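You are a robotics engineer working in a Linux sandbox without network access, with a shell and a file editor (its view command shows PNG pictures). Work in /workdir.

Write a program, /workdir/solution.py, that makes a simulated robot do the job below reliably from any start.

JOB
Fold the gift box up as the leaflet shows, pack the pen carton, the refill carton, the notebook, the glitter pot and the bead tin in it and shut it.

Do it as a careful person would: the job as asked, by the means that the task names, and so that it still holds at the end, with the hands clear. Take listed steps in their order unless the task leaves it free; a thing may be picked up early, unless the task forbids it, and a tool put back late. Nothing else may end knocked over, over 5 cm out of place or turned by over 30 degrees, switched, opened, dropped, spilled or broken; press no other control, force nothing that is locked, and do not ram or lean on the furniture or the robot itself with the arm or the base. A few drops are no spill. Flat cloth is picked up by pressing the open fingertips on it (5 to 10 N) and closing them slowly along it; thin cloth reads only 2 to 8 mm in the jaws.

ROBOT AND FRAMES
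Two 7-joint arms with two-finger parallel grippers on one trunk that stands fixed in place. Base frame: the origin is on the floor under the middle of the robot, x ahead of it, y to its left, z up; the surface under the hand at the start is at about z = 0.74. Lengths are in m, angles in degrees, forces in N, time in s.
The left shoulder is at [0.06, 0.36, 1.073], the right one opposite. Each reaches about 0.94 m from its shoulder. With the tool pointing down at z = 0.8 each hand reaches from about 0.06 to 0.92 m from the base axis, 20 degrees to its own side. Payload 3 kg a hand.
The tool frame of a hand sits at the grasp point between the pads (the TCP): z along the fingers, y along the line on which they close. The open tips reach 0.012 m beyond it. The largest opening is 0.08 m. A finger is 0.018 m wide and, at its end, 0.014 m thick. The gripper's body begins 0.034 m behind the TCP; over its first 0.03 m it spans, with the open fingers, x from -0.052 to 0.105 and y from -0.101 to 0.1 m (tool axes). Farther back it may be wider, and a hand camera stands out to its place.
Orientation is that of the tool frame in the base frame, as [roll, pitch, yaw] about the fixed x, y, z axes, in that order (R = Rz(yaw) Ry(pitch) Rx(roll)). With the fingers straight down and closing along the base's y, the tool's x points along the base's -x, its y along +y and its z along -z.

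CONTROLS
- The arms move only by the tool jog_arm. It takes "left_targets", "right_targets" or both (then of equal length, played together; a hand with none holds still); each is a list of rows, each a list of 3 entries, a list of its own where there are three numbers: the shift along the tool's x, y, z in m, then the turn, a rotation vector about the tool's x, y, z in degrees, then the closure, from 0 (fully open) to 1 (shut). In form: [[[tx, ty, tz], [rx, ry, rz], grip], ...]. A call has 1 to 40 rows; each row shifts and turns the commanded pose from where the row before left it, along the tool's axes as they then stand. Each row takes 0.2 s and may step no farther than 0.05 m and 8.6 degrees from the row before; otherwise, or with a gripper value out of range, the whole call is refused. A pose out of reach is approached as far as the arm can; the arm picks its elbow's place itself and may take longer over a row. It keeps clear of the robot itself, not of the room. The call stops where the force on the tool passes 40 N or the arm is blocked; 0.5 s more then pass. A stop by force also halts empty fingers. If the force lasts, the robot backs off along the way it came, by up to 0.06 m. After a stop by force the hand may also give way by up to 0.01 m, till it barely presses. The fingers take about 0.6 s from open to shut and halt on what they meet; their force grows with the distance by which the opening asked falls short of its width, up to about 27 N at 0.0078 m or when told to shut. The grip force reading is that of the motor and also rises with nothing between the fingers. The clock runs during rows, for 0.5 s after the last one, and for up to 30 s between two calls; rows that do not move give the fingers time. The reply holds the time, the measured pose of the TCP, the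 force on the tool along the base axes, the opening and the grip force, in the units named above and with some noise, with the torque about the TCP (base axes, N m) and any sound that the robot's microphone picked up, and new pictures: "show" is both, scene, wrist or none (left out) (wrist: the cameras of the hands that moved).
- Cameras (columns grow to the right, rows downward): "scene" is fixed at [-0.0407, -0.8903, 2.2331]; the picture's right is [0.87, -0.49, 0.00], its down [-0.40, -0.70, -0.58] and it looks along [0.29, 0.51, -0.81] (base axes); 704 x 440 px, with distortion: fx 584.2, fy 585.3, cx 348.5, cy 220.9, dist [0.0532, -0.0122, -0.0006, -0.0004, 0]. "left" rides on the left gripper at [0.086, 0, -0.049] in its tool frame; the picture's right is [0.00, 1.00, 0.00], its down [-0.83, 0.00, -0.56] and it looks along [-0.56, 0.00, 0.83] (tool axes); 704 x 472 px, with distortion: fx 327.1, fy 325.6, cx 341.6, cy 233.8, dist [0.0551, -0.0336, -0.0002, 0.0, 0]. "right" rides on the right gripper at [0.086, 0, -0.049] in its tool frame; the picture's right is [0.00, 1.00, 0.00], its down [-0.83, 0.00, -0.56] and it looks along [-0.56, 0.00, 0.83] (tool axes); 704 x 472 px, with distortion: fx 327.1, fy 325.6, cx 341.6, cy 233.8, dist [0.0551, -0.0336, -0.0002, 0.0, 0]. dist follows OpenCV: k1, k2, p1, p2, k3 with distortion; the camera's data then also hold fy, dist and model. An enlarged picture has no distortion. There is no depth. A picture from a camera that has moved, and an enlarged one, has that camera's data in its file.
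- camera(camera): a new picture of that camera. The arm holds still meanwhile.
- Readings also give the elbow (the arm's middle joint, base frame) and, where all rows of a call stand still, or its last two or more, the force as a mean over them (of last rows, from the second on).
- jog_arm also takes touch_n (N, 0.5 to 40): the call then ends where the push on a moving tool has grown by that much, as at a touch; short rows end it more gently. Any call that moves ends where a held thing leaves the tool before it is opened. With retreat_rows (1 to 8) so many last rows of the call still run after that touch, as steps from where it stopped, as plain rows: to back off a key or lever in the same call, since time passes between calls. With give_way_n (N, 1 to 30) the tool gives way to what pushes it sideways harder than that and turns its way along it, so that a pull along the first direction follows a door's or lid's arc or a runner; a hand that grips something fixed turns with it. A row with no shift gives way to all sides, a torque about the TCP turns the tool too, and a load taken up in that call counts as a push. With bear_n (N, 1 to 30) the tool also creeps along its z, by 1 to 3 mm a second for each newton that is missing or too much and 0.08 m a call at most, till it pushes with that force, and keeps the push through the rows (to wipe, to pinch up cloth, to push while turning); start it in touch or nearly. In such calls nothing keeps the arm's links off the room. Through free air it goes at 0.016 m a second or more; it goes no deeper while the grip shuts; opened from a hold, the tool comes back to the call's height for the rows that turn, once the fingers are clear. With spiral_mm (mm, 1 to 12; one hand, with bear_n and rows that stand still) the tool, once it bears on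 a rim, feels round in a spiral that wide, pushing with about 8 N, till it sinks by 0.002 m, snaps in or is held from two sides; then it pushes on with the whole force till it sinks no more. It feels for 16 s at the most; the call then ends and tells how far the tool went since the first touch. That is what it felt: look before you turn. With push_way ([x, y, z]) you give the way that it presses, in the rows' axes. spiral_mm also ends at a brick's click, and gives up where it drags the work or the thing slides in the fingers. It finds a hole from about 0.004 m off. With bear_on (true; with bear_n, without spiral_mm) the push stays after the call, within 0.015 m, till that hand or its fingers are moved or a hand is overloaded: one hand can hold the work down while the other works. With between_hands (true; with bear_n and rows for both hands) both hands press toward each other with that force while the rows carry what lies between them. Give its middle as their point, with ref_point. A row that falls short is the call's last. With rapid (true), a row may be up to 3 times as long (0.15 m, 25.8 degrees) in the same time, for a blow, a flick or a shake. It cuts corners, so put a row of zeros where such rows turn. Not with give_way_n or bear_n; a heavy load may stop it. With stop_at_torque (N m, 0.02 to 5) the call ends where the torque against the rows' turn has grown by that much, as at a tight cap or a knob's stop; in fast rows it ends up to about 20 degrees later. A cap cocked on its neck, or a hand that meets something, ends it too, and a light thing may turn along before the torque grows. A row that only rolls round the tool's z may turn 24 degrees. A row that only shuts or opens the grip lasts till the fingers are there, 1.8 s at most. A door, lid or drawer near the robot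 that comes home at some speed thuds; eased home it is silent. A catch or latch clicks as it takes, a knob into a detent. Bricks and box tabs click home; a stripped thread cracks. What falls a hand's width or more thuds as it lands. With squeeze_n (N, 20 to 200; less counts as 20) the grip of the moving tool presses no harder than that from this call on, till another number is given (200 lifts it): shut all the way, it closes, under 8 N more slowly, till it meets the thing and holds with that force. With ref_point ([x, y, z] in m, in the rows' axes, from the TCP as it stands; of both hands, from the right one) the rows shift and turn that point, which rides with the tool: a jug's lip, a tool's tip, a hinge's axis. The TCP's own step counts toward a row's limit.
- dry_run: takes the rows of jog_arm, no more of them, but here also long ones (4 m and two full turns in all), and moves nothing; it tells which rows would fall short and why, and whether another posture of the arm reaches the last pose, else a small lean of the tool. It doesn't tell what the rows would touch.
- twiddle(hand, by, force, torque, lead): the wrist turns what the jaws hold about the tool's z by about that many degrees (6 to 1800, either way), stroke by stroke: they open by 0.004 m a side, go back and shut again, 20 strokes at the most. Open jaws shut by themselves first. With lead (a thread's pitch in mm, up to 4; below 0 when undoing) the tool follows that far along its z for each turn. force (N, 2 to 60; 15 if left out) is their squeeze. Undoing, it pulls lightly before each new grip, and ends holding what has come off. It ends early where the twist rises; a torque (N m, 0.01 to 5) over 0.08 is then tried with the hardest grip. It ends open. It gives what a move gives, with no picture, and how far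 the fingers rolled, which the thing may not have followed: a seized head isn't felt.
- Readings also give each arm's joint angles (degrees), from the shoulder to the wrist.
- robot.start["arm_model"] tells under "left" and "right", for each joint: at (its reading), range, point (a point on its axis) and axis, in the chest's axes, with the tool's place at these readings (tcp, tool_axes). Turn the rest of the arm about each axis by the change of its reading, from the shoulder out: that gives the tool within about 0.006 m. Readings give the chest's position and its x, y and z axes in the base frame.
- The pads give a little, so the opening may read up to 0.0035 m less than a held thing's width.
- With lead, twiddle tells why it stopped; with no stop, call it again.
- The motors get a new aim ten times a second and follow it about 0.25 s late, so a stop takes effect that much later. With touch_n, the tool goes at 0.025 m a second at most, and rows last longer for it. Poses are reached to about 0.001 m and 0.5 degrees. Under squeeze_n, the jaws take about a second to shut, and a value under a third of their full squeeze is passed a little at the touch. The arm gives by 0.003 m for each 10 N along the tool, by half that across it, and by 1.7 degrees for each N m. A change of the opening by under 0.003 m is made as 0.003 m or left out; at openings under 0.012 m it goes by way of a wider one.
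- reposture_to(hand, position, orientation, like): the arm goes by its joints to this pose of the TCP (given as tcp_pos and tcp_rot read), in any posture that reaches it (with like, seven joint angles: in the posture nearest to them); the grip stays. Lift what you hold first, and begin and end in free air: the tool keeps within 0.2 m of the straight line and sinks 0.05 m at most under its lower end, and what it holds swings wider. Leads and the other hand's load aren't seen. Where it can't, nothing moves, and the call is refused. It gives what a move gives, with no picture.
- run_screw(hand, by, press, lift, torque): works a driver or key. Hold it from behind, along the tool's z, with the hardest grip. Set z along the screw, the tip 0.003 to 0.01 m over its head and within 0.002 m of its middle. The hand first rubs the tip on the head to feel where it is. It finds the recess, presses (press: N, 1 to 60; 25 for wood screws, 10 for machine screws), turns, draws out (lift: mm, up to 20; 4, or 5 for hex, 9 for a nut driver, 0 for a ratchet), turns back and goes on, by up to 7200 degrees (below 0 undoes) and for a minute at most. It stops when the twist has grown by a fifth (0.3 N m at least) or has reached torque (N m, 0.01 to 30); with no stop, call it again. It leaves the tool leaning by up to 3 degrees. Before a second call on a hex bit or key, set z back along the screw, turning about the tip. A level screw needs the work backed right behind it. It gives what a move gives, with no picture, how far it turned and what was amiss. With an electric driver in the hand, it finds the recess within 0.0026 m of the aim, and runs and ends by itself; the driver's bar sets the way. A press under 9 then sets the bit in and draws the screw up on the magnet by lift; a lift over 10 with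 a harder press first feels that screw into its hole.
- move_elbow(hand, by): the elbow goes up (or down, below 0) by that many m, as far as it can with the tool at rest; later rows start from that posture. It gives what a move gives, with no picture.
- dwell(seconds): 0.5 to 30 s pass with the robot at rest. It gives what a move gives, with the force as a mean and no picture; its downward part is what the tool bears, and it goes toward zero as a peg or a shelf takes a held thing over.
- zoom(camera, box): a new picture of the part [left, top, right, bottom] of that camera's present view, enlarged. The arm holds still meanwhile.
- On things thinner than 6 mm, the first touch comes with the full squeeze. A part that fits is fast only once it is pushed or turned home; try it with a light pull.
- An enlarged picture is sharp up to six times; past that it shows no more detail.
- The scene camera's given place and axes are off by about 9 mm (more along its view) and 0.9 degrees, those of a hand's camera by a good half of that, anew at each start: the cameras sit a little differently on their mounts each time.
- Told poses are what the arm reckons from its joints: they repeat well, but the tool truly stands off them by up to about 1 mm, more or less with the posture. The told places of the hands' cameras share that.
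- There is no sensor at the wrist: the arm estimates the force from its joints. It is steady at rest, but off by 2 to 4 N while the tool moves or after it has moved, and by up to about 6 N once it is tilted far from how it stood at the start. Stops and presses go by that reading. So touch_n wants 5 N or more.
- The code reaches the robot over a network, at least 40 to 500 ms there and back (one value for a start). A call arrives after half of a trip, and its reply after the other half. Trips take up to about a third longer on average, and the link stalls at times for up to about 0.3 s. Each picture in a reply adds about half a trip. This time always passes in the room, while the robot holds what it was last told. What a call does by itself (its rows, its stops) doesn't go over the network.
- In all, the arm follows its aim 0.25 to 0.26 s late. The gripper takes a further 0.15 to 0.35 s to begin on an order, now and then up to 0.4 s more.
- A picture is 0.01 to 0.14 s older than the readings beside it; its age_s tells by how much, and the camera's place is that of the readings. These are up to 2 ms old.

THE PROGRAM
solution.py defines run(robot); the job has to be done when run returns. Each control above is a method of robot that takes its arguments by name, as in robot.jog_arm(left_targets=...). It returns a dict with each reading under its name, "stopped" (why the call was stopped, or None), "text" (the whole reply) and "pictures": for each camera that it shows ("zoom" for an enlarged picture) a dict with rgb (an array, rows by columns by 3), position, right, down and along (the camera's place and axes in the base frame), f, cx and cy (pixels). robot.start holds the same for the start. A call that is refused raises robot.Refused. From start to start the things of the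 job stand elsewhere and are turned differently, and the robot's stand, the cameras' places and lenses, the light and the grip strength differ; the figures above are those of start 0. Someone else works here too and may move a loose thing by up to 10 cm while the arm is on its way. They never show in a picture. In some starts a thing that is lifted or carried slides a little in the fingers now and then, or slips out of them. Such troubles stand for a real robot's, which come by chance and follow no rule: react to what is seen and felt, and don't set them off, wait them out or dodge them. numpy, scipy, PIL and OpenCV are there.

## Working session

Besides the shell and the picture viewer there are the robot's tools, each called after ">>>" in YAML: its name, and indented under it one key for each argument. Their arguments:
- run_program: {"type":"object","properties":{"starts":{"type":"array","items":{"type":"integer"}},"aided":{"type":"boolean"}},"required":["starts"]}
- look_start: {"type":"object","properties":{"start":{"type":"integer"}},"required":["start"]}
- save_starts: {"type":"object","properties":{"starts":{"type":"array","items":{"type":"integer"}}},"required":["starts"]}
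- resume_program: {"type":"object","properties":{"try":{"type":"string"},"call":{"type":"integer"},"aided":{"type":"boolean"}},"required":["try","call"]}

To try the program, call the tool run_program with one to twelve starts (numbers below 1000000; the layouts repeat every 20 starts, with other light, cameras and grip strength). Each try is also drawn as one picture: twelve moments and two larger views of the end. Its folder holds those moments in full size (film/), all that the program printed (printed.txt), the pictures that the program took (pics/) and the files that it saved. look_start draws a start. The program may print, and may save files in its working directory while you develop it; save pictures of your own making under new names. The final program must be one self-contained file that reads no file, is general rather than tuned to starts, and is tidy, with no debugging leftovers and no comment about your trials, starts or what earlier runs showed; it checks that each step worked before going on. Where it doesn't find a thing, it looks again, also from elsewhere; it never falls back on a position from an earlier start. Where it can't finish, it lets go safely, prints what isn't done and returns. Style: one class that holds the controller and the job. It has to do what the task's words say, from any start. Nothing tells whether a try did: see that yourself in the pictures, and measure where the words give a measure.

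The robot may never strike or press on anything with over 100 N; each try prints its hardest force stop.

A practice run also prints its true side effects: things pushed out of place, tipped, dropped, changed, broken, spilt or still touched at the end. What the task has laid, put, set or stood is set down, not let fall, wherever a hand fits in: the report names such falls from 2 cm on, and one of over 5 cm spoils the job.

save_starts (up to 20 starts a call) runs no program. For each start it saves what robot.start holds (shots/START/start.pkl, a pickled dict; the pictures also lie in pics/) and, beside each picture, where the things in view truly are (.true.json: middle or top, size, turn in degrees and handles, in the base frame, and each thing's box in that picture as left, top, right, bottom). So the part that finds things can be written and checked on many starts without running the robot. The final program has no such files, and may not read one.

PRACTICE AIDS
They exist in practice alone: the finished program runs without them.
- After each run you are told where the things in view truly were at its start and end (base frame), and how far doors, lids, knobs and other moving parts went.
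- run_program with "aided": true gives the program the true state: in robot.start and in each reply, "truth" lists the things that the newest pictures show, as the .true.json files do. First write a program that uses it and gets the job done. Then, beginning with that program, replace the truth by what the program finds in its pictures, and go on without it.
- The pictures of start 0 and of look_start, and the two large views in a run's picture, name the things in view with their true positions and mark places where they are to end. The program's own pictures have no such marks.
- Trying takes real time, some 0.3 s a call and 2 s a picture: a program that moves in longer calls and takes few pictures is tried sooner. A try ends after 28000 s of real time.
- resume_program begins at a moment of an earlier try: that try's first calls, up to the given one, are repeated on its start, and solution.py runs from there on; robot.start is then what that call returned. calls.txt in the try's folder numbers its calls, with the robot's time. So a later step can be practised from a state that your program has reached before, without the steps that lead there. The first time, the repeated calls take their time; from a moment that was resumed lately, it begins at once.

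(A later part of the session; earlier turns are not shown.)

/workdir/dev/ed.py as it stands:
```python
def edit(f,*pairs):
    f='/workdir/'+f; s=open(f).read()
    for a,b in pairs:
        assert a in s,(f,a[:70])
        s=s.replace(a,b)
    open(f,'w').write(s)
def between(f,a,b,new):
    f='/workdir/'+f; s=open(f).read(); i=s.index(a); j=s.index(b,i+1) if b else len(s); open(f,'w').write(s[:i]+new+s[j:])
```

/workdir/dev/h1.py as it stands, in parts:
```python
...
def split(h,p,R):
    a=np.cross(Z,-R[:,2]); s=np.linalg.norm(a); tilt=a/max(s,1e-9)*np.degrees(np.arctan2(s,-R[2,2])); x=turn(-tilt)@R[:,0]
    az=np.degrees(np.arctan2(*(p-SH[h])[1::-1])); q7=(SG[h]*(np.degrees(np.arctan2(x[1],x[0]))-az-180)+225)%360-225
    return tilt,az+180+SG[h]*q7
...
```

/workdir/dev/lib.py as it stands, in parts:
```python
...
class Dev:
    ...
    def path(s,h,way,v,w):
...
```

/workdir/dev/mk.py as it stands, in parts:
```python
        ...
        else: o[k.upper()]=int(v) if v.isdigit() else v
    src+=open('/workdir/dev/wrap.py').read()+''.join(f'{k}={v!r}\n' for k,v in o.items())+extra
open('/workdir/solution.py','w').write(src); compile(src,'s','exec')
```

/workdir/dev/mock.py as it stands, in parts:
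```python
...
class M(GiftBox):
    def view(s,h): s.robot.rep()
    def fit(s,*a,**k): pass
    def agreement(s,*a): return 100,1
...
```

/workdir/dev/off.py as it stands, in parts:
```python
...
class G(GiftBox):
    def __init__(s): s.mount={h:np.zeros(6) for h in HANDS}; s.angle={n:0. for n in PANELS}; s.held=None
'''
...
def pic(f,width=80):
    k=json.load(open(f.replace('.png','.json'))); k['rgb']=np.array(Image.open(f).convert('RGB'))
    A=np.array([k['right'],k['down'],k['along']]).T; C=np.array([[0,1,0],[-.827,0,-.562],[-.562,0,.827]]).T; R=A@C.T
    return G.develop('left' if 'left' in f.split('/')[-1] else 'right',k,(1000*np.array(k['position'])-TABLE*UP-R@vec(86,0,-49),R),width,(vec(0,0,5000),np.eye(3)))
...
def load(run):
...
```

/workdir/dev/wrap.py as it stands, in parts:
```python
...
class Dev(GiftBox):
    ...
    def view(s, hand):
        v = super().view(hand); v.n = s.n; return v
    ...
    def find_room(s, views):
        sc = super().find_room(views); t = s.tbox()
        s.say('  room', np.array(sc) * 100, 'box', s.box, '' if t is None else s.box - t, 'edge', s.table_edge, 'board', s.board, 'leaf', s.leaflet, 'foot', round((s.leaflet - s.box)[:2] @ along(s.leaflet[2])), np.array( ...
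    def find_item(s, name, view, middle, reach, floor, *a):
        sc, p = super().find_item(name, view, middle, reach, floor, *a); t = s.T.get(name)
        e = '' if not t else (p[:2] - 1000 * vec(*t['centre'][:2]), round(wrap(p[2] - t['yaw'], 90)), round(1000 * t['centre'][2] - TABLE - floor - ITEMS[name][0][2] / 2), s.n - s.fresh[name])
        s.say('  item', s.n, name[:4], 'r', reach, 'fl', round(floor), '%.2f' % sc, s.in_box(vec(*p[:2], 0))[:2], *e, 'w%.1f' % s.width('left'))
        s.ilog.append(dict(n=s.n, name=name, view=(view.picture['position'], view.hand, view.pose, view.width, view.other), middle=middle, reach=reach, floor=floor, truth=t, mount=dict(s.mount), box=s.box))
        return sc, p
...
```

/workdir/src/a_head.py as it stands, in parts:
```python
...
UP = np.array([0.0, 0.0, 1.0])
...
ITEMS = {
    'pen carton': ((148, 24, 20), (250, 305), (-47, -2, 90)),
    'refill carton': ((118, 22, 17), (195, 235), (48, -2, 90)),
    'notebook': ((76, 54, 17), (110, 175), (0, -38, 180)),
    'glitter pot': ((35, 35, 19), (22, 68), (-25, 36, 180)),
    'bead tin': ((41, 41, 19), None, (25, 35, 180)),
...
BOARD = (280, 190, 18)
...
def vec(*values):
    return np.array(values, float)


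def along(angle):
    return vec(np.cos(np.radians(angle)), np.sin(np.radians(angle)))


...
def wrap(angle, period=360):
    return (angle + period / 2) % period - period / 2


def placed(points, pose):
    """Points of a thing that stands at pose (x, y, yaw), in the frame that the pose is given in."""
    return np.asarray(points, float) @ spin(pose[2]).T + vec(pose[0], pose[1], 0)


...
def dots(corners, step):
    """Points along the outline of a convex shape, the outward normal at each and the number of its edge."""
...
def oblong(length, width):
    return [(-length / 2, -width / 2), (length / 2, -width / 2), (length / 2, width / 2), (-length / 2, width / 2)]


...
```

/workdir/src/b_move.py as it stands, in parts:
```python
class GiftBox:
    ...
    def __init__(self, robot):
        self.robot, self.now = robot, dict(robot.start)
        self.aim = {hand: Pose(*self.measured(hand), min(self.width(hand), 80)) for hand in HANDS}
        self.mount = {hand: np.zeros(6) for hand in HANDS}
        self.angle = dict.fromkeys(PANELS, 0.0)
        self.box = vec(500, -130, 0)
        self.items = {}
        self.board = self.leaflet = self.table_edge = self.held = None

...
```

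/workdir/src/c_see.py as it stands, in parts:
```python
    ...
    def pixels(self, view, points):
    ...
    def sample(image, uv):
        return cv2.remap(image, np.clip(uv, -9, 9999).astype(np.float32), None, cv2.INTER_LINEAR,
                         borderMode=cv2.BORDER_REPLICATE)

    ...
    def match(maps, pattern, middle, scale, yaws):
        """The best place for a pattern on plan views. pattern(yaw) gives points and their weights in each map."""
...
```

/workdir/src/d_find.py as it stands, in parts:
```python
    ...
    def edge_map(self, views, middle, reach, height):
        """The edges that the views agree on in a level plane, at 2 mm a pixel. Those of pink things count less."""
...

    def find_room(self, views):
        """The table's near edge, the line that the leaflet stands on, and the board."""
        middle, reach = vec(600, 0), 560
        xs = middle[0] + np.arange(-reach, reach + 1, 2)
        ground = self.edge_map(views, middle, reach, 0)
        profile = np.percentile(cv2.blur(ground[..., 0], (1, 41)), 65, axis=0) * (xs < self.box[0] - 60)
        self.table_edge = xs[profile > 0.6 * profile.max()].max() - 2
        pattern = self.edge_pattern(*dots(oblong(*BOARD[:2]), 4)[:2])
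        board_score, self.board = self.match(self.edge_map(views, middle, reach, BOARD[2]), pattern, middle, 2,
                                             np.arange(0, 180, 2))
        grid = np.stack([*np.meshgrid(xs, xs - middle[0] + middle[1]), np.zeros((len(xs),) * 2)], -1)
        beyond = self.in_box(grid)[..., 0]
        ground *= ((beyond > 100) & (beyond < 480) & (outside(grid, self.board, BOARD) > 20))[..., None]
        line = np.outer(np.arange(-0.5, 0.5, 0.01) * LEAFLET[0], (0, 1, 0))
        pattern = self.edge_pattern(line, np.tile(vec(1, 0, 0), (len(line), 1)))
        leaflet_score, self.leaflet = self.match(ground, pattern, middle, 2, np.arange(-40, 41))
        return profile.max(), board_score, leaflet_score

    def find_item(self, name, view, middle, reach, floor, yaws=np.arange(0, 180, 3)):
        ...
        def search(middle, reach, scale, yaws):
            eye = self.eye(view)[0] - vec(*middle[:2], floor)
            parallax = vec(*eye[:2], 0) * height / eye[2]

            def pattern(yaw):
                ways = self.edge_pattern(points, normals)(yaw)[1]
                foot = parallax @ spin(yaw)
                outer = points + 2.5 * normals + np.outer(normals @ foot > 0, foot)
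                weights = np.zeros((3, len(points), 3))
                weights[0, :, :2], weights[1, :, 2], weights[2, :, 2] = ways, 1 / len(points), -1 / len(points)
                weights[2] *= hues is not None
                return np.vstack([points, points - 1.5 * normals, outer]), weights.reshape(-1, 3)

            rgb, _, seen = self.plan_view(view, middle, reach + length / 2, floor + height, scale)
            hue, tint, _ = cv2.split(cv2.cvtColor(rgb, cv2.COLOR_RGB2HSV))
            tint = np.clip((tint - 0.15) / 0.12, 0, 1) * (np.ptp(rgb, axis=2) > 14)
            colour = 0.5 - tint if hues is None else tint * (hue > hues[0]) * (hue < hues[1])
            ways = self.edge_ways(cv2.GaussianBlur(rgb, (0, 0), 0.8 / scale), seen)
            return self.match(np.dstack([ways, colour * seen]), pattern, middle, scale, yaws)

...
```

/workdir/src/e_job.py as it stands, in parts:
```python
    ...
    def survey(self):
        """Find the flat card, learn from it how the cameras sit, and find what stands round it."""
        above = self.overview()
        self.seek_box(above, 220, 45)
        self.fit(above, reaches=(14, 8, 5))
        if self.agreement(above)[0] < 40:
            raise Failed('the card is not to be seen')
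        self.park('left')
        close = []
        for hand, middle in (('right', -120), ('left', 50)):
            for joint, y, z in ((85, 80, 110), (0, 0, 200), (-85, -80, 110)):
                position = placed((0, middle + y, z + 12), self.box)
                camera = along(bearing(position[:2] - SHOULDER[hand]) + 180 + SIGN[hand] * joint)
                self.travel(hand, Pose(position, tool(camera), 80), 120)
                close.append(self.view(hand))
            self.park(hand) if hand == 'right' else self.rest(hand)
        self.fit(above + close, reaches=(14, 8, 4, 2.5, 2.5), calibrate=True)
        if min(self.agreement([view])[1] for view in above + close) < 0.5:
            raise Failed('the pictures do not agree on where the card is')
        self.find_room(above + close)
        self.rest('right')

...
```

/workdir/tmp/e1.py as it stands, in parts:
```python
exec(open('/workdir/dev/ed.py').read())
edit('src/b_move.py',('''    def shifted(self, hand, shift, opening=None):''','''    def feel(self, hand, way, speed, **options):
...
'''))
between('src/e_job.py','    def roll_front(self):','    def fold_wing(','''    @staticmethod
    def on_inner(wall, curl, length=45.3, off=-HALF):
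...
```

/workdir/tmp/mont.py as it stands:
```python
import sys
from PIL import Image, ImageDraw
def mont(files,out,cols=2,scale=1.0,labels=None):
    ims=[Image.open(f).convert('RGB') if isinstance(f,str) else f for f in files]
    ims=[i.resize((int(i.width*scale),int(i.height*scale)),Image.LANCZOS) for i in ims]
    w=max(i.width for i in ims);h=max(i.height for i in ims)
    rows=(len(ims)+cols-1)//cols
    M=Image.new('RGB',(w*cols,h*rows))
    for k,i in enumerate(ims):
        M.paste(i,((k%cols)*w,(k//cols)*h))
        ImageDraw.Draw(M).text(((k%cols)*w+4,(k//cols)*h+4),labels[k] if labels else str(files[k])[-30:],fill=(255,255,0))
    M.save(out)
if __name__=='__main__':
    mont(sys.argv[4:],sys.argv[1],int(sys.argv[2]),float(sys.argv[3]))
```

```bash
cd /workdir; cat src/c_see.py
```

```text
    # ---------------------------------------------------------------- seeing

    def view(self, hand):
        """A picture of a hand's camera, with a map of how pink it is. Burnt-out pixels count as half pink."""
        picture = self.call('camera', camera=hand)['pictures'][hand]
        return self.develop(hand, picture, self.measured(hand), self.width(hand), self.measured(OTHER[hand]))

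    @staticmethod
    def develop(hand, picture, pose, width, other):
        rgb = cv2.GaussianBlur(picture['rgb'].astype(np.float32), (0, 0), 0.7)
        light = cv2.GaussianBlur(rgb.sum(2), (0, 0), 5) + 60
        pink = rgb @ np.float32([1, -1.6, 0.6]) / light / 0.08 + 0.5 * np.clip((rgb.min(2) - 235) / 15, 0, 1)
        return SimpleNamespace(hand=hand, picture=picture, rgb=rgb, pink=pink, pose=pose, width=width, other=other)

    def eye(self, view):
        """The camera's place and axes, corrected for the way it sits on its mount."""
        picture, mount = view.picture, self.mount[view.hand]
        axes = np.array([picture['right'], picture['down'], picture['along']]).T
        return 1000 * np.array(picture['position']) - TABLE * UP + axes @ mount[:3], axes @ turn(mount[3:])

    def pixels(self, view, points):
        place, axes = self.eye(view)
        picture, seen = view.picture, (points - place) @ axes
        x, y = np.moveaxis(seen[..., :2] / np.maximum(seen[..., 2:], 1), -1, 0)
        k1, k2, p1, p2, k3 = picture.get('dist', np.zeros(5))
        r2 = np.minimum(x * x + y * y, 2)
        gain = 1 + r2 * (k1 + r2 * (k2 + r2 * k3))
        u, v = x * gain + 2 * p1 * x * y + p2 * (r2 + 2 * x * x), y * gain + p1 * (r2 + 2 * y * y) + 2 * p2 * x * y
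        return np.stack([picture['cx'] + picture['f'] * u, picture['cy'] + picture.get('fy', picture['f']) * v], -1)

    def in_sight(self, view, points):
        """Which points lie in the picture and are hidden neither by the hand's fingers nor by the other hand."""
        uv = self.pixels(view, points)
        inside = ((uv > 4) & (uv < vec(*view.pink.shape[::-1]) - 5)).all(-1)
        position, axes = view.pose
        start, end = (self.eye(view)[0] - position) @ axes, (points - position) @ axes
        for x in (-9, 9):
            share = (start[0] - x) / np.maximum(start[0] - end[..., 0], 1e-3)
            y, z = (start[k] + share * (end[..., k] - start[k]) for k in (1, 2))
            gap = abs(y) - view.width / 2
            inside &= ~((share < 1) & (z < 15) & (gap > -3) & (gap < 17 + 0.4 * (12 - z)))
        position, axes = view.other
        start, way = (self.eye(view)[0] - position) @ axes, (points - self.eye(view)[0]) @ axes + 1e-9
        for low, high in HAND_HULL:
            ends = np.stack([(low - start) / way, (high - start) / way])
            inside &= np.maximum(ends.min(0).max(-1), 0) > np.minimum(ends.max(0).min(-1), 1)
        return inside

    @staticmethod
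    def sample(image, uv):
        return cv2.remap(image, np.clip(uv, -9, 9999).astype(np.float32), None, cv2.INTER_LINEAR,
                         borderMode=cv2.BORDER_REPLICATE)

    def plan_view(self, view, middle, reach, height, scale):
        """The picture as seen straight from above on a level plane; rows follow y, columns x."""
        steps = np.arange(-reach, reach + 0.1, scale)
        x, y = np.meshgrid(middle[0] + steps, middle[1] + steps)
        points = np.stack([x, y, np.full_like(x, height)], -1)
        uv = self.pixels(view, points)
        return self.sample(view.rgb, uv), self.sample(view.pink, uv), self.in_sight(view, points)

    @staticmethod
    def edge_ways(rgb, seen):
        """Direction of the edge at each pixel, as cosine and sine of twice its angle, faded out where it is weak."""
        image = np.log(rgb + 25)
        dx, dy = (cv2.Sobel(image, cv2.CV_32F, 1 - k, k) for k in (0, 1))
        strength = ((dx * dx + dy * dy).sum(2) + 0.12) / np.maximum(seen, 1e-6)
        return np.dstack([(dx * dx - dy * dy).sum(2), (2 * dx * dy).sum(2)]) / strength[..., None]

    @staticmethod
    def match(maps, pattern, middle, scale, yaws):
        """The best place for a pattern on plan views. pattern(yaw) gives points and their weights in each map."""
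        maps, best = maps.astype(np.float32), (-np.inf, None)
        for yaw in yaws:
            points, weights = pattern(yaw)
            cells = np.round(placed(points, (0, 0, yaw))[:, 1::-1] / scale).astype(int)
            size = abs(cells).max(0)
            kernel = np.zeros((*(2 * size + 1), maps.shape[2]), np.float32)
            np.add.at(kernel, tuple((cells + size).T), weights)
            score = sum(cv2.filter2D(maps[..., k], -1, kernel[..., k], borderType=cv2.BORDER_CONSTANT)
                        for k in range(maps.shape[2]))
            _, top, _, cell = cv2.minMaxLoc(score)
            if top > best[0]:
                best = top, vec(*(middle[:2] + (vec(*cell) - (len(score) - 1) / 2) * scale), yaw)
        return best

    # ---------------------------------------------------------------- finding the box

    def shape(self):
        """For each panel, the turn and shift that take it from the flat card to where it is now."""
        frames = {}
        for name, panel in PANELS.items():
            if panel.parent is None:
                frames[name] = placed(np.eye(3), (0, 0, self.box[2])).T, vec(*self.box[:2], HALF)
            else:
                (axes, origin), fold = frames[panel.parent], turn(panel.axis * self.angle[name])
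                frames[name] = axes @ fold, origin + axes @ (panel.hinge - fold @ panel.hinge)
        return frames

    @staticmethod
    def first_hit(frames, eye, points):
        """How far toward each point a ray goes until it meets the card, 1 being at the point."""
        nearest = np.full(len(points), np.inf)
        for name, (axes, origin) in frames.items():
            start, way = (eye - origin) @ axes, (points - eye) @ axes
            share = -start[2] / (way[:, 2] + 1e-9)
            inside = ((start + share[:, None] * way) @ PANELS[name].sides.T < PANELS[name].limits + 1).all(1)
            nearest = np.where(inside & (share > 0), np.minimum(nearest, share), nearest)
        return nearest

    def outline(self, view, names=PANELS, cuts=False):
        """The edges of the card that the view should show against something else than card."""
        frames, eye, parts = self.shape(), self.eye(view)[0], []
        for name in names:
            panel, (axes, origin) = PANELS[name], frames[name]
            toward = unit((eye - origin) @ axes - panel.points)
            outward = unit(np.cross(np.cross(panel.normals, UP), toward))
            outward *= np.sign((outward * panel.normals).sum(1))[:, None]
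            local = panel.points + HALF * np.where(panel.crease[:, None], outward, UP * np.sign(toward[:, 2:]))
            cut = ~panel.crease & ((toward * panel.normals).sum(1) > 0.5) & cuts
            parts.append((np.full(len(local), name, object), local, local @ axes.T + origin, outward @ axes.T,
                          np.cross(panel.normals, UP) @ axes.T, cut, abs(toward[:, 2]) > 0.12))
        if 'floor' in names:
            (axes, origin), (local, inward, _) = frames['floor'], SLOTS
            local, near = local + HALF * UP, np.linalg.norm(eye - placed((0, 90, 0), self.box)) < 300
            parts.append((np.full(len(local), 'floor', object), local, local @ axes.T + origin, -inward @ axes.T,
                          np.cross(inward, UP) @ axes.T, np.full(len(local), True), np.full(len(local), near)))
        owner, local, points, outward, tangent, cut, facing = (np.concatenate(part) for part in zip(*parts))
        distance = np.linalg.norm(points - eye, axis=1)
        clear = np.isinf(self.first_hit(frames, eye, points + outward * (3 + distance / 150)[:, None]))
        clear |= cut & ((1 - self.first_hit(frames, eye, points)) * distance < 2)
        keep = clear & facing & self.in_sight(view, points)
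        points, uv = points[keep], self.pixels(view, points[keep])
        normal = unit(self.pixels(view, points + tangent[keep]) - uv)[:, ::-1] * (1, -1)
        normal *= np.sign(((self.pixels(view, points + outward[keep]) - uv) * normal).sum(1))[:, None]
        return SimpleNamespace(view=view, owner=owner[keep], local=local[keep], points=points, uv=uv, normal=normal,
                               scale=distance[keep] / view.picture['f'])

    def snap(self, edges, reach):
        """For each point of an outline, how far along its normal the pink ends, in pixels, and how sharply."""
        if not len(edges.uv):
            return np.zeros(0), np.zeros(0)
        limit = np.maximum(reach / edges.scale, 1.5)
        steps = np.arange(-np.ceil(min(limit.max(), 30)) - 2, np.ceil(min(limit.max(), 30)) + 2.1, 0.5)
        tangent = edges.normal[:, ::-1] * (1, -1)
        line = edges.uv[:, None] + steps[:, None] * edges.normal[:, None]
        pink = sum(self.sample(edges.view.pink, line + k * tangent[:, None]) for k in (-2, 0, 2)) / 3
        drop, steps = pink[:, :-6] - pink[:, 6:], steps[3:-3]
        drop = np.where(pink[:, 6:] < np.maximum(0.7 * pink[:, :-6], 0.55), drop, 0)
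        best = np.argmax(np.where(abs(steps) <= limit[:, None], drop, -9), 1)
        rows = np.arange(len(best))
        near = np.clip(best[:, None] + np.arange(-3, 4), 0, len(steps) - 1)
        weight = np.maximum(drop[rows[:, None], near] - 0.5 * drop[rows, best][:, None], 0) + 1e-6
        return (steps[near] * weight).sum(1) / weight.sum(1), np.clip(drop[rows, best] / 0.45, 0, 1)

    def fit(self, views, loose=(), reaches=(8, 4, 2.5), calibrate=False):
        """Lay the model on the pictures, by the place of the box and its folds, of which the loose ones are little known.

        The cameras may shift a little to suit; to calibrate, they may shift more, and the shift is kept.
        """
        def take(values):
            self.box = values[:3]
            self.angle.update(zip(hinges, values[3:]))
            self.mount = dict(zip(HANDS, values[-12:].reshape(2, 6)))

        def offsets(values):
            take(values)
            frames, rows = self.shape(), []
            for edges in found:
                points = np.empty_like(edges.local)
                for name in set(edges.owner):
                    mine = edges.owner == name
                    points[mine] = edges.local[mine] @ frames[name][0].T + frames[name][1]
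                rows.append(((self.pixels(edges.view, points) - edges.uv) * edges.normal).sum(1))
            return np.concatenate(rows)

        hinges, mount = [name for name in PANELS if self.angle[name] or name in loose], self.mount
        values = guess = np.r_[self.box, [self.angle[name] for name in hinges], mount['left'], mount['right']]
        doubt = np.r_[vec(5, 5, 1.5) / (4 if self.held else 1), [5 if name in loose else 2 for name in hinges],
                      np.repeat([0.4, 0.12] * 2, 3) * (8 if calibrate else 1)]
        for reach in reaches:
            found = [self.outline(view) for view in views]
            shift, sharp = np.hstack([self.snap(edges, reach) for edges in found])
            noise = np.hypot(0.5, 0.5 / np.concatenate([edges.scale for edges in found])) * reach / 2.5
            slope = np.stack([offsets(values + nudge) for nudge in np.diag(doubt / 100)], 1) * 100 / noise[:, None]
            step = np.zeros(len(values))
            for _ in range(15):
                weighted = slope.T * 0.3 * sharp * (sharp > 0.4) / (1 + (slope @ step - shift / noise) ** 2)
                step = np.linalg.solve(weighted @ slope + np.eye(len(step)),
                                       weighted @ (shift / noise) + (guess - values) / doubt)
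            values = values + step * doubt
            take(values)
        if not calibrate:
            self.mount = mount

    def agreement(self, views, names=PANELS, cuts=False):
        """How many points of the model's outline the pictures bear out, and their share of those not burnt out."""
        good = known = 0
        for edges in (self.outline(view, names, cuts) for view in views):
            if len(edges.uv):
                sharp = self.snap(edges, 1.5)[1] > 0.4
                burnt = self.sample(edges.view.rgb, (edges.uv - 2 * edges.normal)[None])[0].min(1) > 230
                good, known = good + sharp.sum(), known + (sharp | ~burnt).sum()
        return good, good / max(known, 1)

    def seek_box(self, views, reach, swing):
        """Try places and turns round the expected one, and keep that which shows pink inside the outline only."""
        outlines, best = [self.outline(view) for view in views], (-np.inf, None)
        steps = np.arange(-reach, reach + 1, 8)
        shifts = np.stack([*np.meshgrid(steps, steps), np.zeros((len(steps),) * 2)], -1).reshape(-1, 1, 3)
        middle = vec(*self.box[:2], 0)
        for yaw in np.arange(-swing, swing + 1, 2.5):
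            score = np.zeros(len(shifts))
            for edges in (edges for edges in outlines if len(edges.uv)):
                points = (edges.points[::2] - middle) @ spin(yaw).T + middle + shifts
                uv, gap = self.pixels(edges.view, points), (7 / edges.scale[:, None] * edges.normal)[::2]
                inner, outer = (np.clip(self.sample(edges.view.pink, uv + k * gap), 0.2, 0.8) for k in (-1, 1))
                score += ((inner - outer) * self.in_sight(edges.view, points)).sum(1)
            if score.max() > best[0]:
                best = score.max(), self.box + shifts[score.argmax(), 0] + yaw * UP
        self.box = best[1]

    def gauge(self, views, name, low, high):
        """Measure the fold of a panel, which is looked for between two angles."""
        scores = []
        for self.angle[name] in (angles := np.arange(low, high + 1, 2.0)):
            scores.append(sum((self.snap(self.outline(view, family(name), True), 1)[1] - 0.35).sum() for view in views))
        self.angle[name] = angles[np.argmax(np.convolve(np.pad(scores, 1, 'edge'), [1, 2, 1], 'valid'))]
        return self.angle[name]
```

```bash
cd /workdir; d=runs/087_start54/pics; python3 tmp/mont.py tmp/m.png 2 0.9 $d/376_left.png $d/399_left.png $d/456_left.png $(ls $d/*left.png | tail -3 | head -1)
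```

```text
(no output)
```

View /workdir/tmp/m.png

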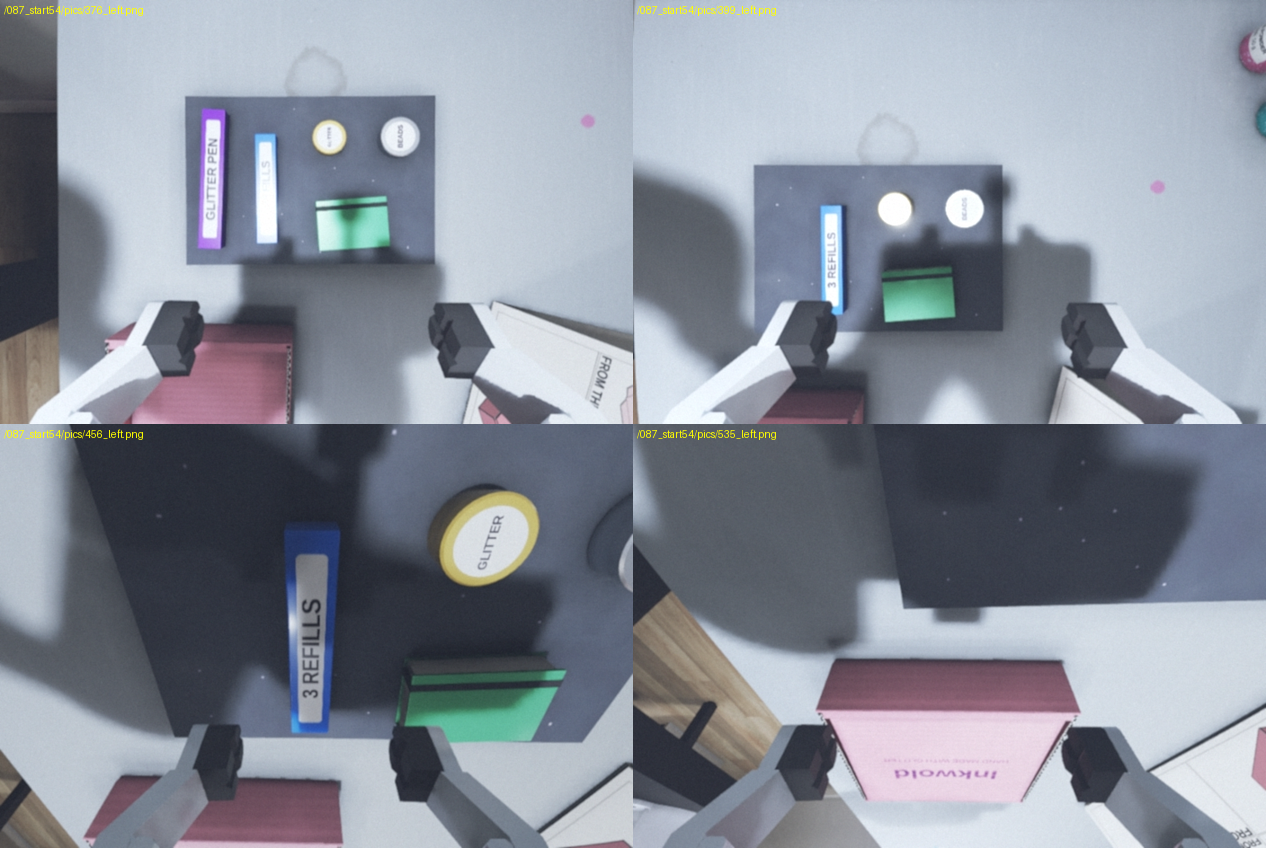

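```bash
cd /workdir; cat tmp/t3.py | head -30; ls runs/087_start41/pics | head -20; python3 - <<'E'
import pickle
D=pickle.load(open('/workdir/runs/087_start41/dev.pkl','rb')) if 0 else None
import glob,os
print([ (d[-7:],os.path.exists(d+'/dev.pkl')) for d in sorted(glob.glob('/workdir/runs/08[57]*'))]); print(sorted(os.listdir('/workdir/shots')))
E
```

```text
exec(open('dev/off.py').read()); import pickle
out={}
for s in map(int,sys.argv[1:]):
    T=json.load(open(f'runs/085_start{s}/truth.json')); b=T['gift box']; tr=vec(b['centre'][0]*1000,b['centre'][1]*1000,wrap(b['yaw']+180))
    fs=sorted(f for f in glob.glob(f'runs/085_start{s}/pics/*.png') if 'scene' not in f); V=[pic(f) for f in fs]
    g=G(); g.box=tr+vec(3,-4,1); g.seek_box(V[2:4],220,5); g.fit(V[2:4],reaches=(14,8,5)); g.fit(V[2:-1],reaches=(14,8,4,2.5,2.5),calibrate=True); out[s]=(g.box,g.mount)
    print(s,'box err in box',(g.box-tr)@spin(tr[2]),np.array([g.agreement([v])[1] for v in V]))
    t=time.time(); sc=g.find_room(V[:-1]); o=T['order board']; l=T.get('gift box leaflet') or {20:dict(centre=[.886,-.069],yaw=-95)}.get(s,dict(centre=[0,0],yaw=-90))
    foot=vec(*l['centre'][:2])*1000-96.5*along(l['yaw']+90)
    print('  ',np.array(sc),'edge',g.table_edge,'board',(g.board[:2]-vec(*o['centre'][:2])*1000).round(),wrap(g.board[2]-o['yaw']-90,180),'leaf',g.leaflet,(g.leaflet[:2]-foot)@spin(l['yaw']+90)[:2,:2],g.leaflet[2]-l['yaw']-90,'%.1f'%(time.time()-t))
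    t=time.time(); print('   ',end='')
    for n in ITEMS:
        sc,p=g.find_item(n,V[-1],g.board,160,18); it=T[n]
        print('%.2f'%sc,(p[:2]-vec(*it['centre'][:2])*1000).round(1),round(wrap(p[2]-it['yaw'],90)) if ITEMS[n][0][0]>50 else '',end=' | ')
    print('%.1f'%(time.time()-t))
pickle.dump(out,open('tmp/cal.pkl','wb'))
import resource; print(resource.getrusage(0).ru_maxrss//1024)
000_left.json
000_left.png
000_right.json
000_right.png
000_scene.json
000_scene.png
002_left.json
002_left.png
003_right.json
003_right.png
007_right.json
007_right.png
010_right.json
010_right.png
012_right.json
012_right.png
016_left.json
016_left.png
019_left.json
019_left.png
[('start20', False), ('start21', False), ('start24', False), ('start29', False), ('start31', False), ('start33', False), ('start34', False), ('start35', False), ('start39', False), ('start40', True), ('start41', True), ('start44', True), ('start47', True), ('start48', True), ('start49', True), ('start51', True), ('start52', True), ('start54', True), ('start55', True), ('start57', True), ('start59', True)]
['0', '1', '10', '11', '12', '13', '14', '15', '16', '17', '18', '19', '2', '3', '4', '5', '6', '7', '8', '9']
```

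```bash
cd /workdir; cat > tmp/t7.py <<'E'
exec(open('dev/off.py').read())
def dataset():
    cal=pickle.load(open('tmp/cal.pkl','rb')); out=[]
    for d in sorted(glob.glob('runs/08[57]*')):
        s=int(d.split('start')[1]); g=G()
        if '085' in d:
            if s not in cal: continue
            T=json.load(open(d+'/truth.json')); g.box,g.mount=cal[s]
        else:
            D=pickle.load(open(d+'/dev.pkl','rb')); T=D['T']; g.mount=D['log'][0]['mount']; g.box=D['log'][0]['box']
            if s==54: T.update({r['name']:r['truth'] for r in D['ilog'] if r['n']==332})
        fs=sorted(glob.glob(d+'/pics/*left.png')); V=[pic(f) for f in [fs[1]]+([fs[-1]] if '085' in d else [d+'/pics/376_left.png'] if s==54 else [])]
        out.append((s,g,T,V))
    return out
if __name__=='__main__' and len(sys.argv)==1:
  for s,g,T,V in dataset():
    rgb=V[0].rgb.reshape(-1,3); k=(np.ptp(rgb,axis=1)<0.3*rgb.max(1))&(rgb.min(1)>70)&(rgb.max(1)<240); white=np.median(rgb[k]/rgb[k].mean(1,keepdims=True),0)
    v=V[-1]; print(s,white,end=' ')
    for n in ITEMS:
        (l,w,h),_,_=ITEMS[n]; t=T[n]; pts,nr,_=dots([along(a)*l/2 for a in range(0,360,10)] if l==w else oblong(l,w),2)
        yaw=t['yaw']+(90 if t['size'][1]>t['size'][0] else 0); pose=(t['centre'][0]*1000,t['centre'][1]*1000,yaw)
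        def col(o):
            c=g.sample(v.rgb,g.pixels(v,placed(pts+o*nr,pose)+UP*(18+h))[None])/np.float32(white); return np.median(cv2.cvtColor(c,cv2.COLOR_RGB2HSV)[0],0)
        a=col(-1.5); print('| %3d %.2f %3d'%tuple(a),end=' ')
        if n=='refill carton': b=col(14)
    print('|| %3d %.2f %3d'%tuple(b))
E
python3 tmp/t7.py
```

```text
20 [1.02 1.01 0.97] | 241 0.25  80 | 223 0.21  81 | 153 0.27 109 |  50 0.24 117 | 217 0.05 226 || 226 0.22  56
40 [0.98 1.01 1.01] | 269 0.54 187 | 209 0.58 206 | 157 0.12 227 |  42 0.33 174 | 169 0.02 233 || 223 0.09  96
41 [0.98 0.99 1.03] | 261 0.35 119 | 221 0.35 127 | 152 0.27 167 |  42 0.16 228 |  26 0.02 223 || 227 0.15  70
44 [0.99 1.   1.01] | 261 0.47  91 | 221 0.52 132 | 150 0.29 168 |  46 0.19 212 | 251 0.01 198 || 227 0.15  68
47 [0.98 1.   1.02] | 259 0.45 103 | 223 0.20 193 | 148 0.35  85 |  45 0.24 202 | 221 0.01 144 || 226 0.16  63
48 [1.02 1.02 0.97] | 260 0.54 140 | 218 0.61 158 | 158 0.36  80 |  51 0.08 195 | 226 0.07 175 || 225 0.18  70
49 [0.99 1.01 1.  ] | 258 0.56 106 | 215 0.55 155 | 148 0.37 136 |  39 0.13 199 | 230 0.04 130 || 224 0.15  69
51 [1.01 1.01 0.98] | 225 0.31  70 | 219 0.45 159 | 149 0.38 111 |  44 0.34 152 | 215 0.07 138 || 222 0.21  70
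52 [1.02 0.99 1.  ] | 256 0.51 110 | 221 0.62 149 | 146 0.44 124 |  41 0.25 182 | 196 0.06 193 || 221 0.21  73
54 [0.96 0.99 1.05] | 272 0.40 210 | 206 0.11 223 | 156 0.29 186 |  47 0.24 231 | 190 0.02 203 || 221 0.17 137
55 [1.02 1.01 0.98] | 265 0.36 195 | 218 0.44 199 | 158 0.32  76 |  48 0.24 219 | 254 0.03  80 || 225 0.07  97
57 [0.99 0.99 1.03] | 260 0.47 100 | 218 0.17 189 | 150 0.36  97 |  44 0.19 202 | 271 0.01 186 || 226 0.14  71
59 [0.91 0.99 1.1 ] | 267 0.23 172 | 208 0.43 182 | 151 0.37 132 |  35 0.36 111 | 130 0.02  84 || 220 0.14  92
```

```bash
cd /workdir; python3 - <<'E'
exec(open('/workdir/dev/ed.py').read())
edit('src/d_find.py',("""            hue, tint, _ = cv2.split(cv2.cvtColor(rgb, cv2.COLOR_RGB2HSV))
            tint = np.clip((tint - 0.15) / 0.12, 0, 1) * (np.ptp(rgb, axis=2) > 14)
            colour = 0.5 - tint if hues is None else tint * (hue > hues[0]) * (hue < hues[1])
""","""            hue, tint, light = cv2.split(cv2.cvtColor(rgb / self.white, cv2.COLOR_RGB2HSV))
            board = (hue > 205) * (hue < 240) * np.clip((190 - light) / 40, 0, 1)
            tint = np.clip((tint - 0.1 - 0.14 * board) / 0.12, 0, 1) * (tint * light > 14)
            colour = 0.5 - tint if hues is None else tint * (hue > hues[0]) * (hue < hues[1])
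"""),
("""    def find_room(self, views):
        \"\"\"The table's near edge, the line that the leaflet stands on, and the board.\"\"\"
""","""    def find_white(self, view):
        \"\"\"The camera's colour cast, from the pale and grey things in its view.\"\"\"
        rgb = view.rgb.reshape(-1, 3)
        rgb = rgb[(np.ptp(rgb, axis=1) < 0.3 * rgb.max(1)) & (rgb.min(1) > 70) & (rgb.max(1) < 240)]
        if len(rgb):
            self.white = np.median(rgb / rgb.mean(1, keepdims=True), 0)

    def find_room(self, views):
        \"\"\"The table's near edge, the line that the leaflet stands on, and the board.\"\"\"
"""),
("""        board_score, self.board = self.match(self.edge_map(views, middle, reach, BOARD[2]), pattern, middle, 2,
                                             np.arange(0, 180, 2))
""","""        self.board = self.match(self.edge_map(views, middle, reach, BOARD[2]), pattern, middle, 2, range(0, 180, 2))[1]
"""),
("""        leaflet_score, self.leaflet = self.match(ground, pattern, middle, 2, np.arange(-40, 41))
        return profile.max(), board_score, leaflet_score
""","""        self.leaflet = self.match(ground, pattern, middle, 2, range(-40, 41))[1]
"""))
edit('src/e_job.py',("        self.find_room(above + close)\n","        self.find_white(above[0])\n        self.find_room(above + close)\n"))
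edit('src/a_head.py',("        self.items = {}\n","        self.white = np.ones(3, np.float32)\n        self.items = {}\n"))
edit('dev/wrap.py',("sc = super().find_room(views)","super().find_room(views)"),("np.array(sc) * 100, ",""))
edit('dev/mock.py',("    def fit(s,","    def find_white(s,v): pass\n    def fit(s,"))
edit('dev/off.py',("s.held=None","s.held=None; s.white=np.ones(3,np.float32)"))
E
cat > tmp/t8.py <<'E'
import sys; sys.argv.append('x'); exec(open('tmp/t7.py').read())
from multiprocessing import Pool
cv2.setNumThreads(1)
DS=dataset()
def one(i):
    s,g,T,V=DS[i]; g.find_white(V[0]); out=''
    for v in V:
        out+='%d '%s; o=vec(*T['order board']['centre'][:2])*1000
        for n in ITEMS:
            t=vec(*T[n]['centre'][:2])*1000; sc,p=g.find_item(n,v,o,190,18); e=np.linalg.norm(p[:2]-t)
            (l,w,h),_,_=ITEMS[n]; yaw=T[n]['yaw']+(90 if T[n]['size'][1]>T[n]['size'][0] else 0)
            poly=g.pixels(v,np.vstack([placed(np.c_[oblong(l+6,w+6),[z]*4],(*t,yaw)) for z in (18,18+h)])); m=np.zeros(v.pink.shape,np.uint8); cv2.fillConvexPoly(m,cv2.convexHull(np.int32(poly)),1)
            v2=SimpleNamespace(**v.__dict__); v2.rgb=cv2.inpaint(np.uint8(v.rgb),cv2.dilate(m,np.ones((5,5))),3,cv2.INPAINT_TELEA).astype(np.float32)
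            out+='| %.2f%s %.2f '%(sc,'!' if e>6 else ' ',g.find_item(n,v2,o,190,18)[0])
        out+='\n'
    return out
with Pool(4) as P: print(''.join(P.map(one,range(len(DS)))))
E
nproc; time python3 tmp/t8.py
```

```text
2
20 | 1.85  0.65 | 1.73  0.82 | 1.29  0.50 | 1.94  0.55 | 1.46  0.77 
20 | 1.86  0.68 | 1.88  0.76 | 1.84  0.55 | 1.93  0.48 | 1.47  0.75 
40 | 1.82  0.65 | 1.68  0.81 | 1.08  0.51 | 1.88  0.53 | 1.45  0.83 
41 | 1.76  0.64 | 1.43  0.74 | 1.74  0.51 | 1.38  0.50 | 1.46  0.88 
44 | 1.81  0.65 | 1.42  0.81 | 1.88  0.52 | 1.59  0.55 | 1.46  0.88 
47 | 1.79  0.68 | 1.19  0.77 | 1.70  0.50 | 1.88  0.72 | 1.44  0.79 
48 | 1.86  0.67 | 1.73  0.82 | 1.64  0.51 | 1.06  0.60 | 1.46  1.14 
49 | 1.85  0.67 | 1.88  0.78 | 1.83  0.52 | 1.24  0.81 | 1.46  0.98 
51 | 0.37! 0.37 | 0.63! 0.36 | 0.76  0.34 | 1.93  0.84 | 1.44  0.73 
52 | 1.76  0.62 | 1.65  0.71 | 0.52! 0.52 | 0.84  0.37 | 0.68! 0.68 
54 | 1.60  0.62 | 1.68  0.68 | 1.31  0.53 | 1.80  0.29 | 0.99! 0.99 
54 | 1.89  0.67 | 1.34  0.81 | 1.50  0.52 | 1.94  0.68 | 1.45  0.84 
55 | 1.87  0.63 | 1.65  0.80 | 1.56  0.54 | 1.82  0.78 | 1.35  0.79 
57 | 1.83  0.70 | 1.34  0.78 | 1.79  0.49 | 1.74  0.53 | 1.47  0.72 
59 | 1.52  0.67 | 1.69  0.83 | 1.79  0.55 | 1.91  0.85 | 1.41  0.77 
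Traceback (most recent call last):
  File "<stdin>", line 31, in <module>
  File "<string>", line 4, in edit
AssertionError: ('/workdir/src/a_head.py', '        self.items = {}\n')

real	1m5.831s
user	2m8.289s
sys	0m1.614s
```

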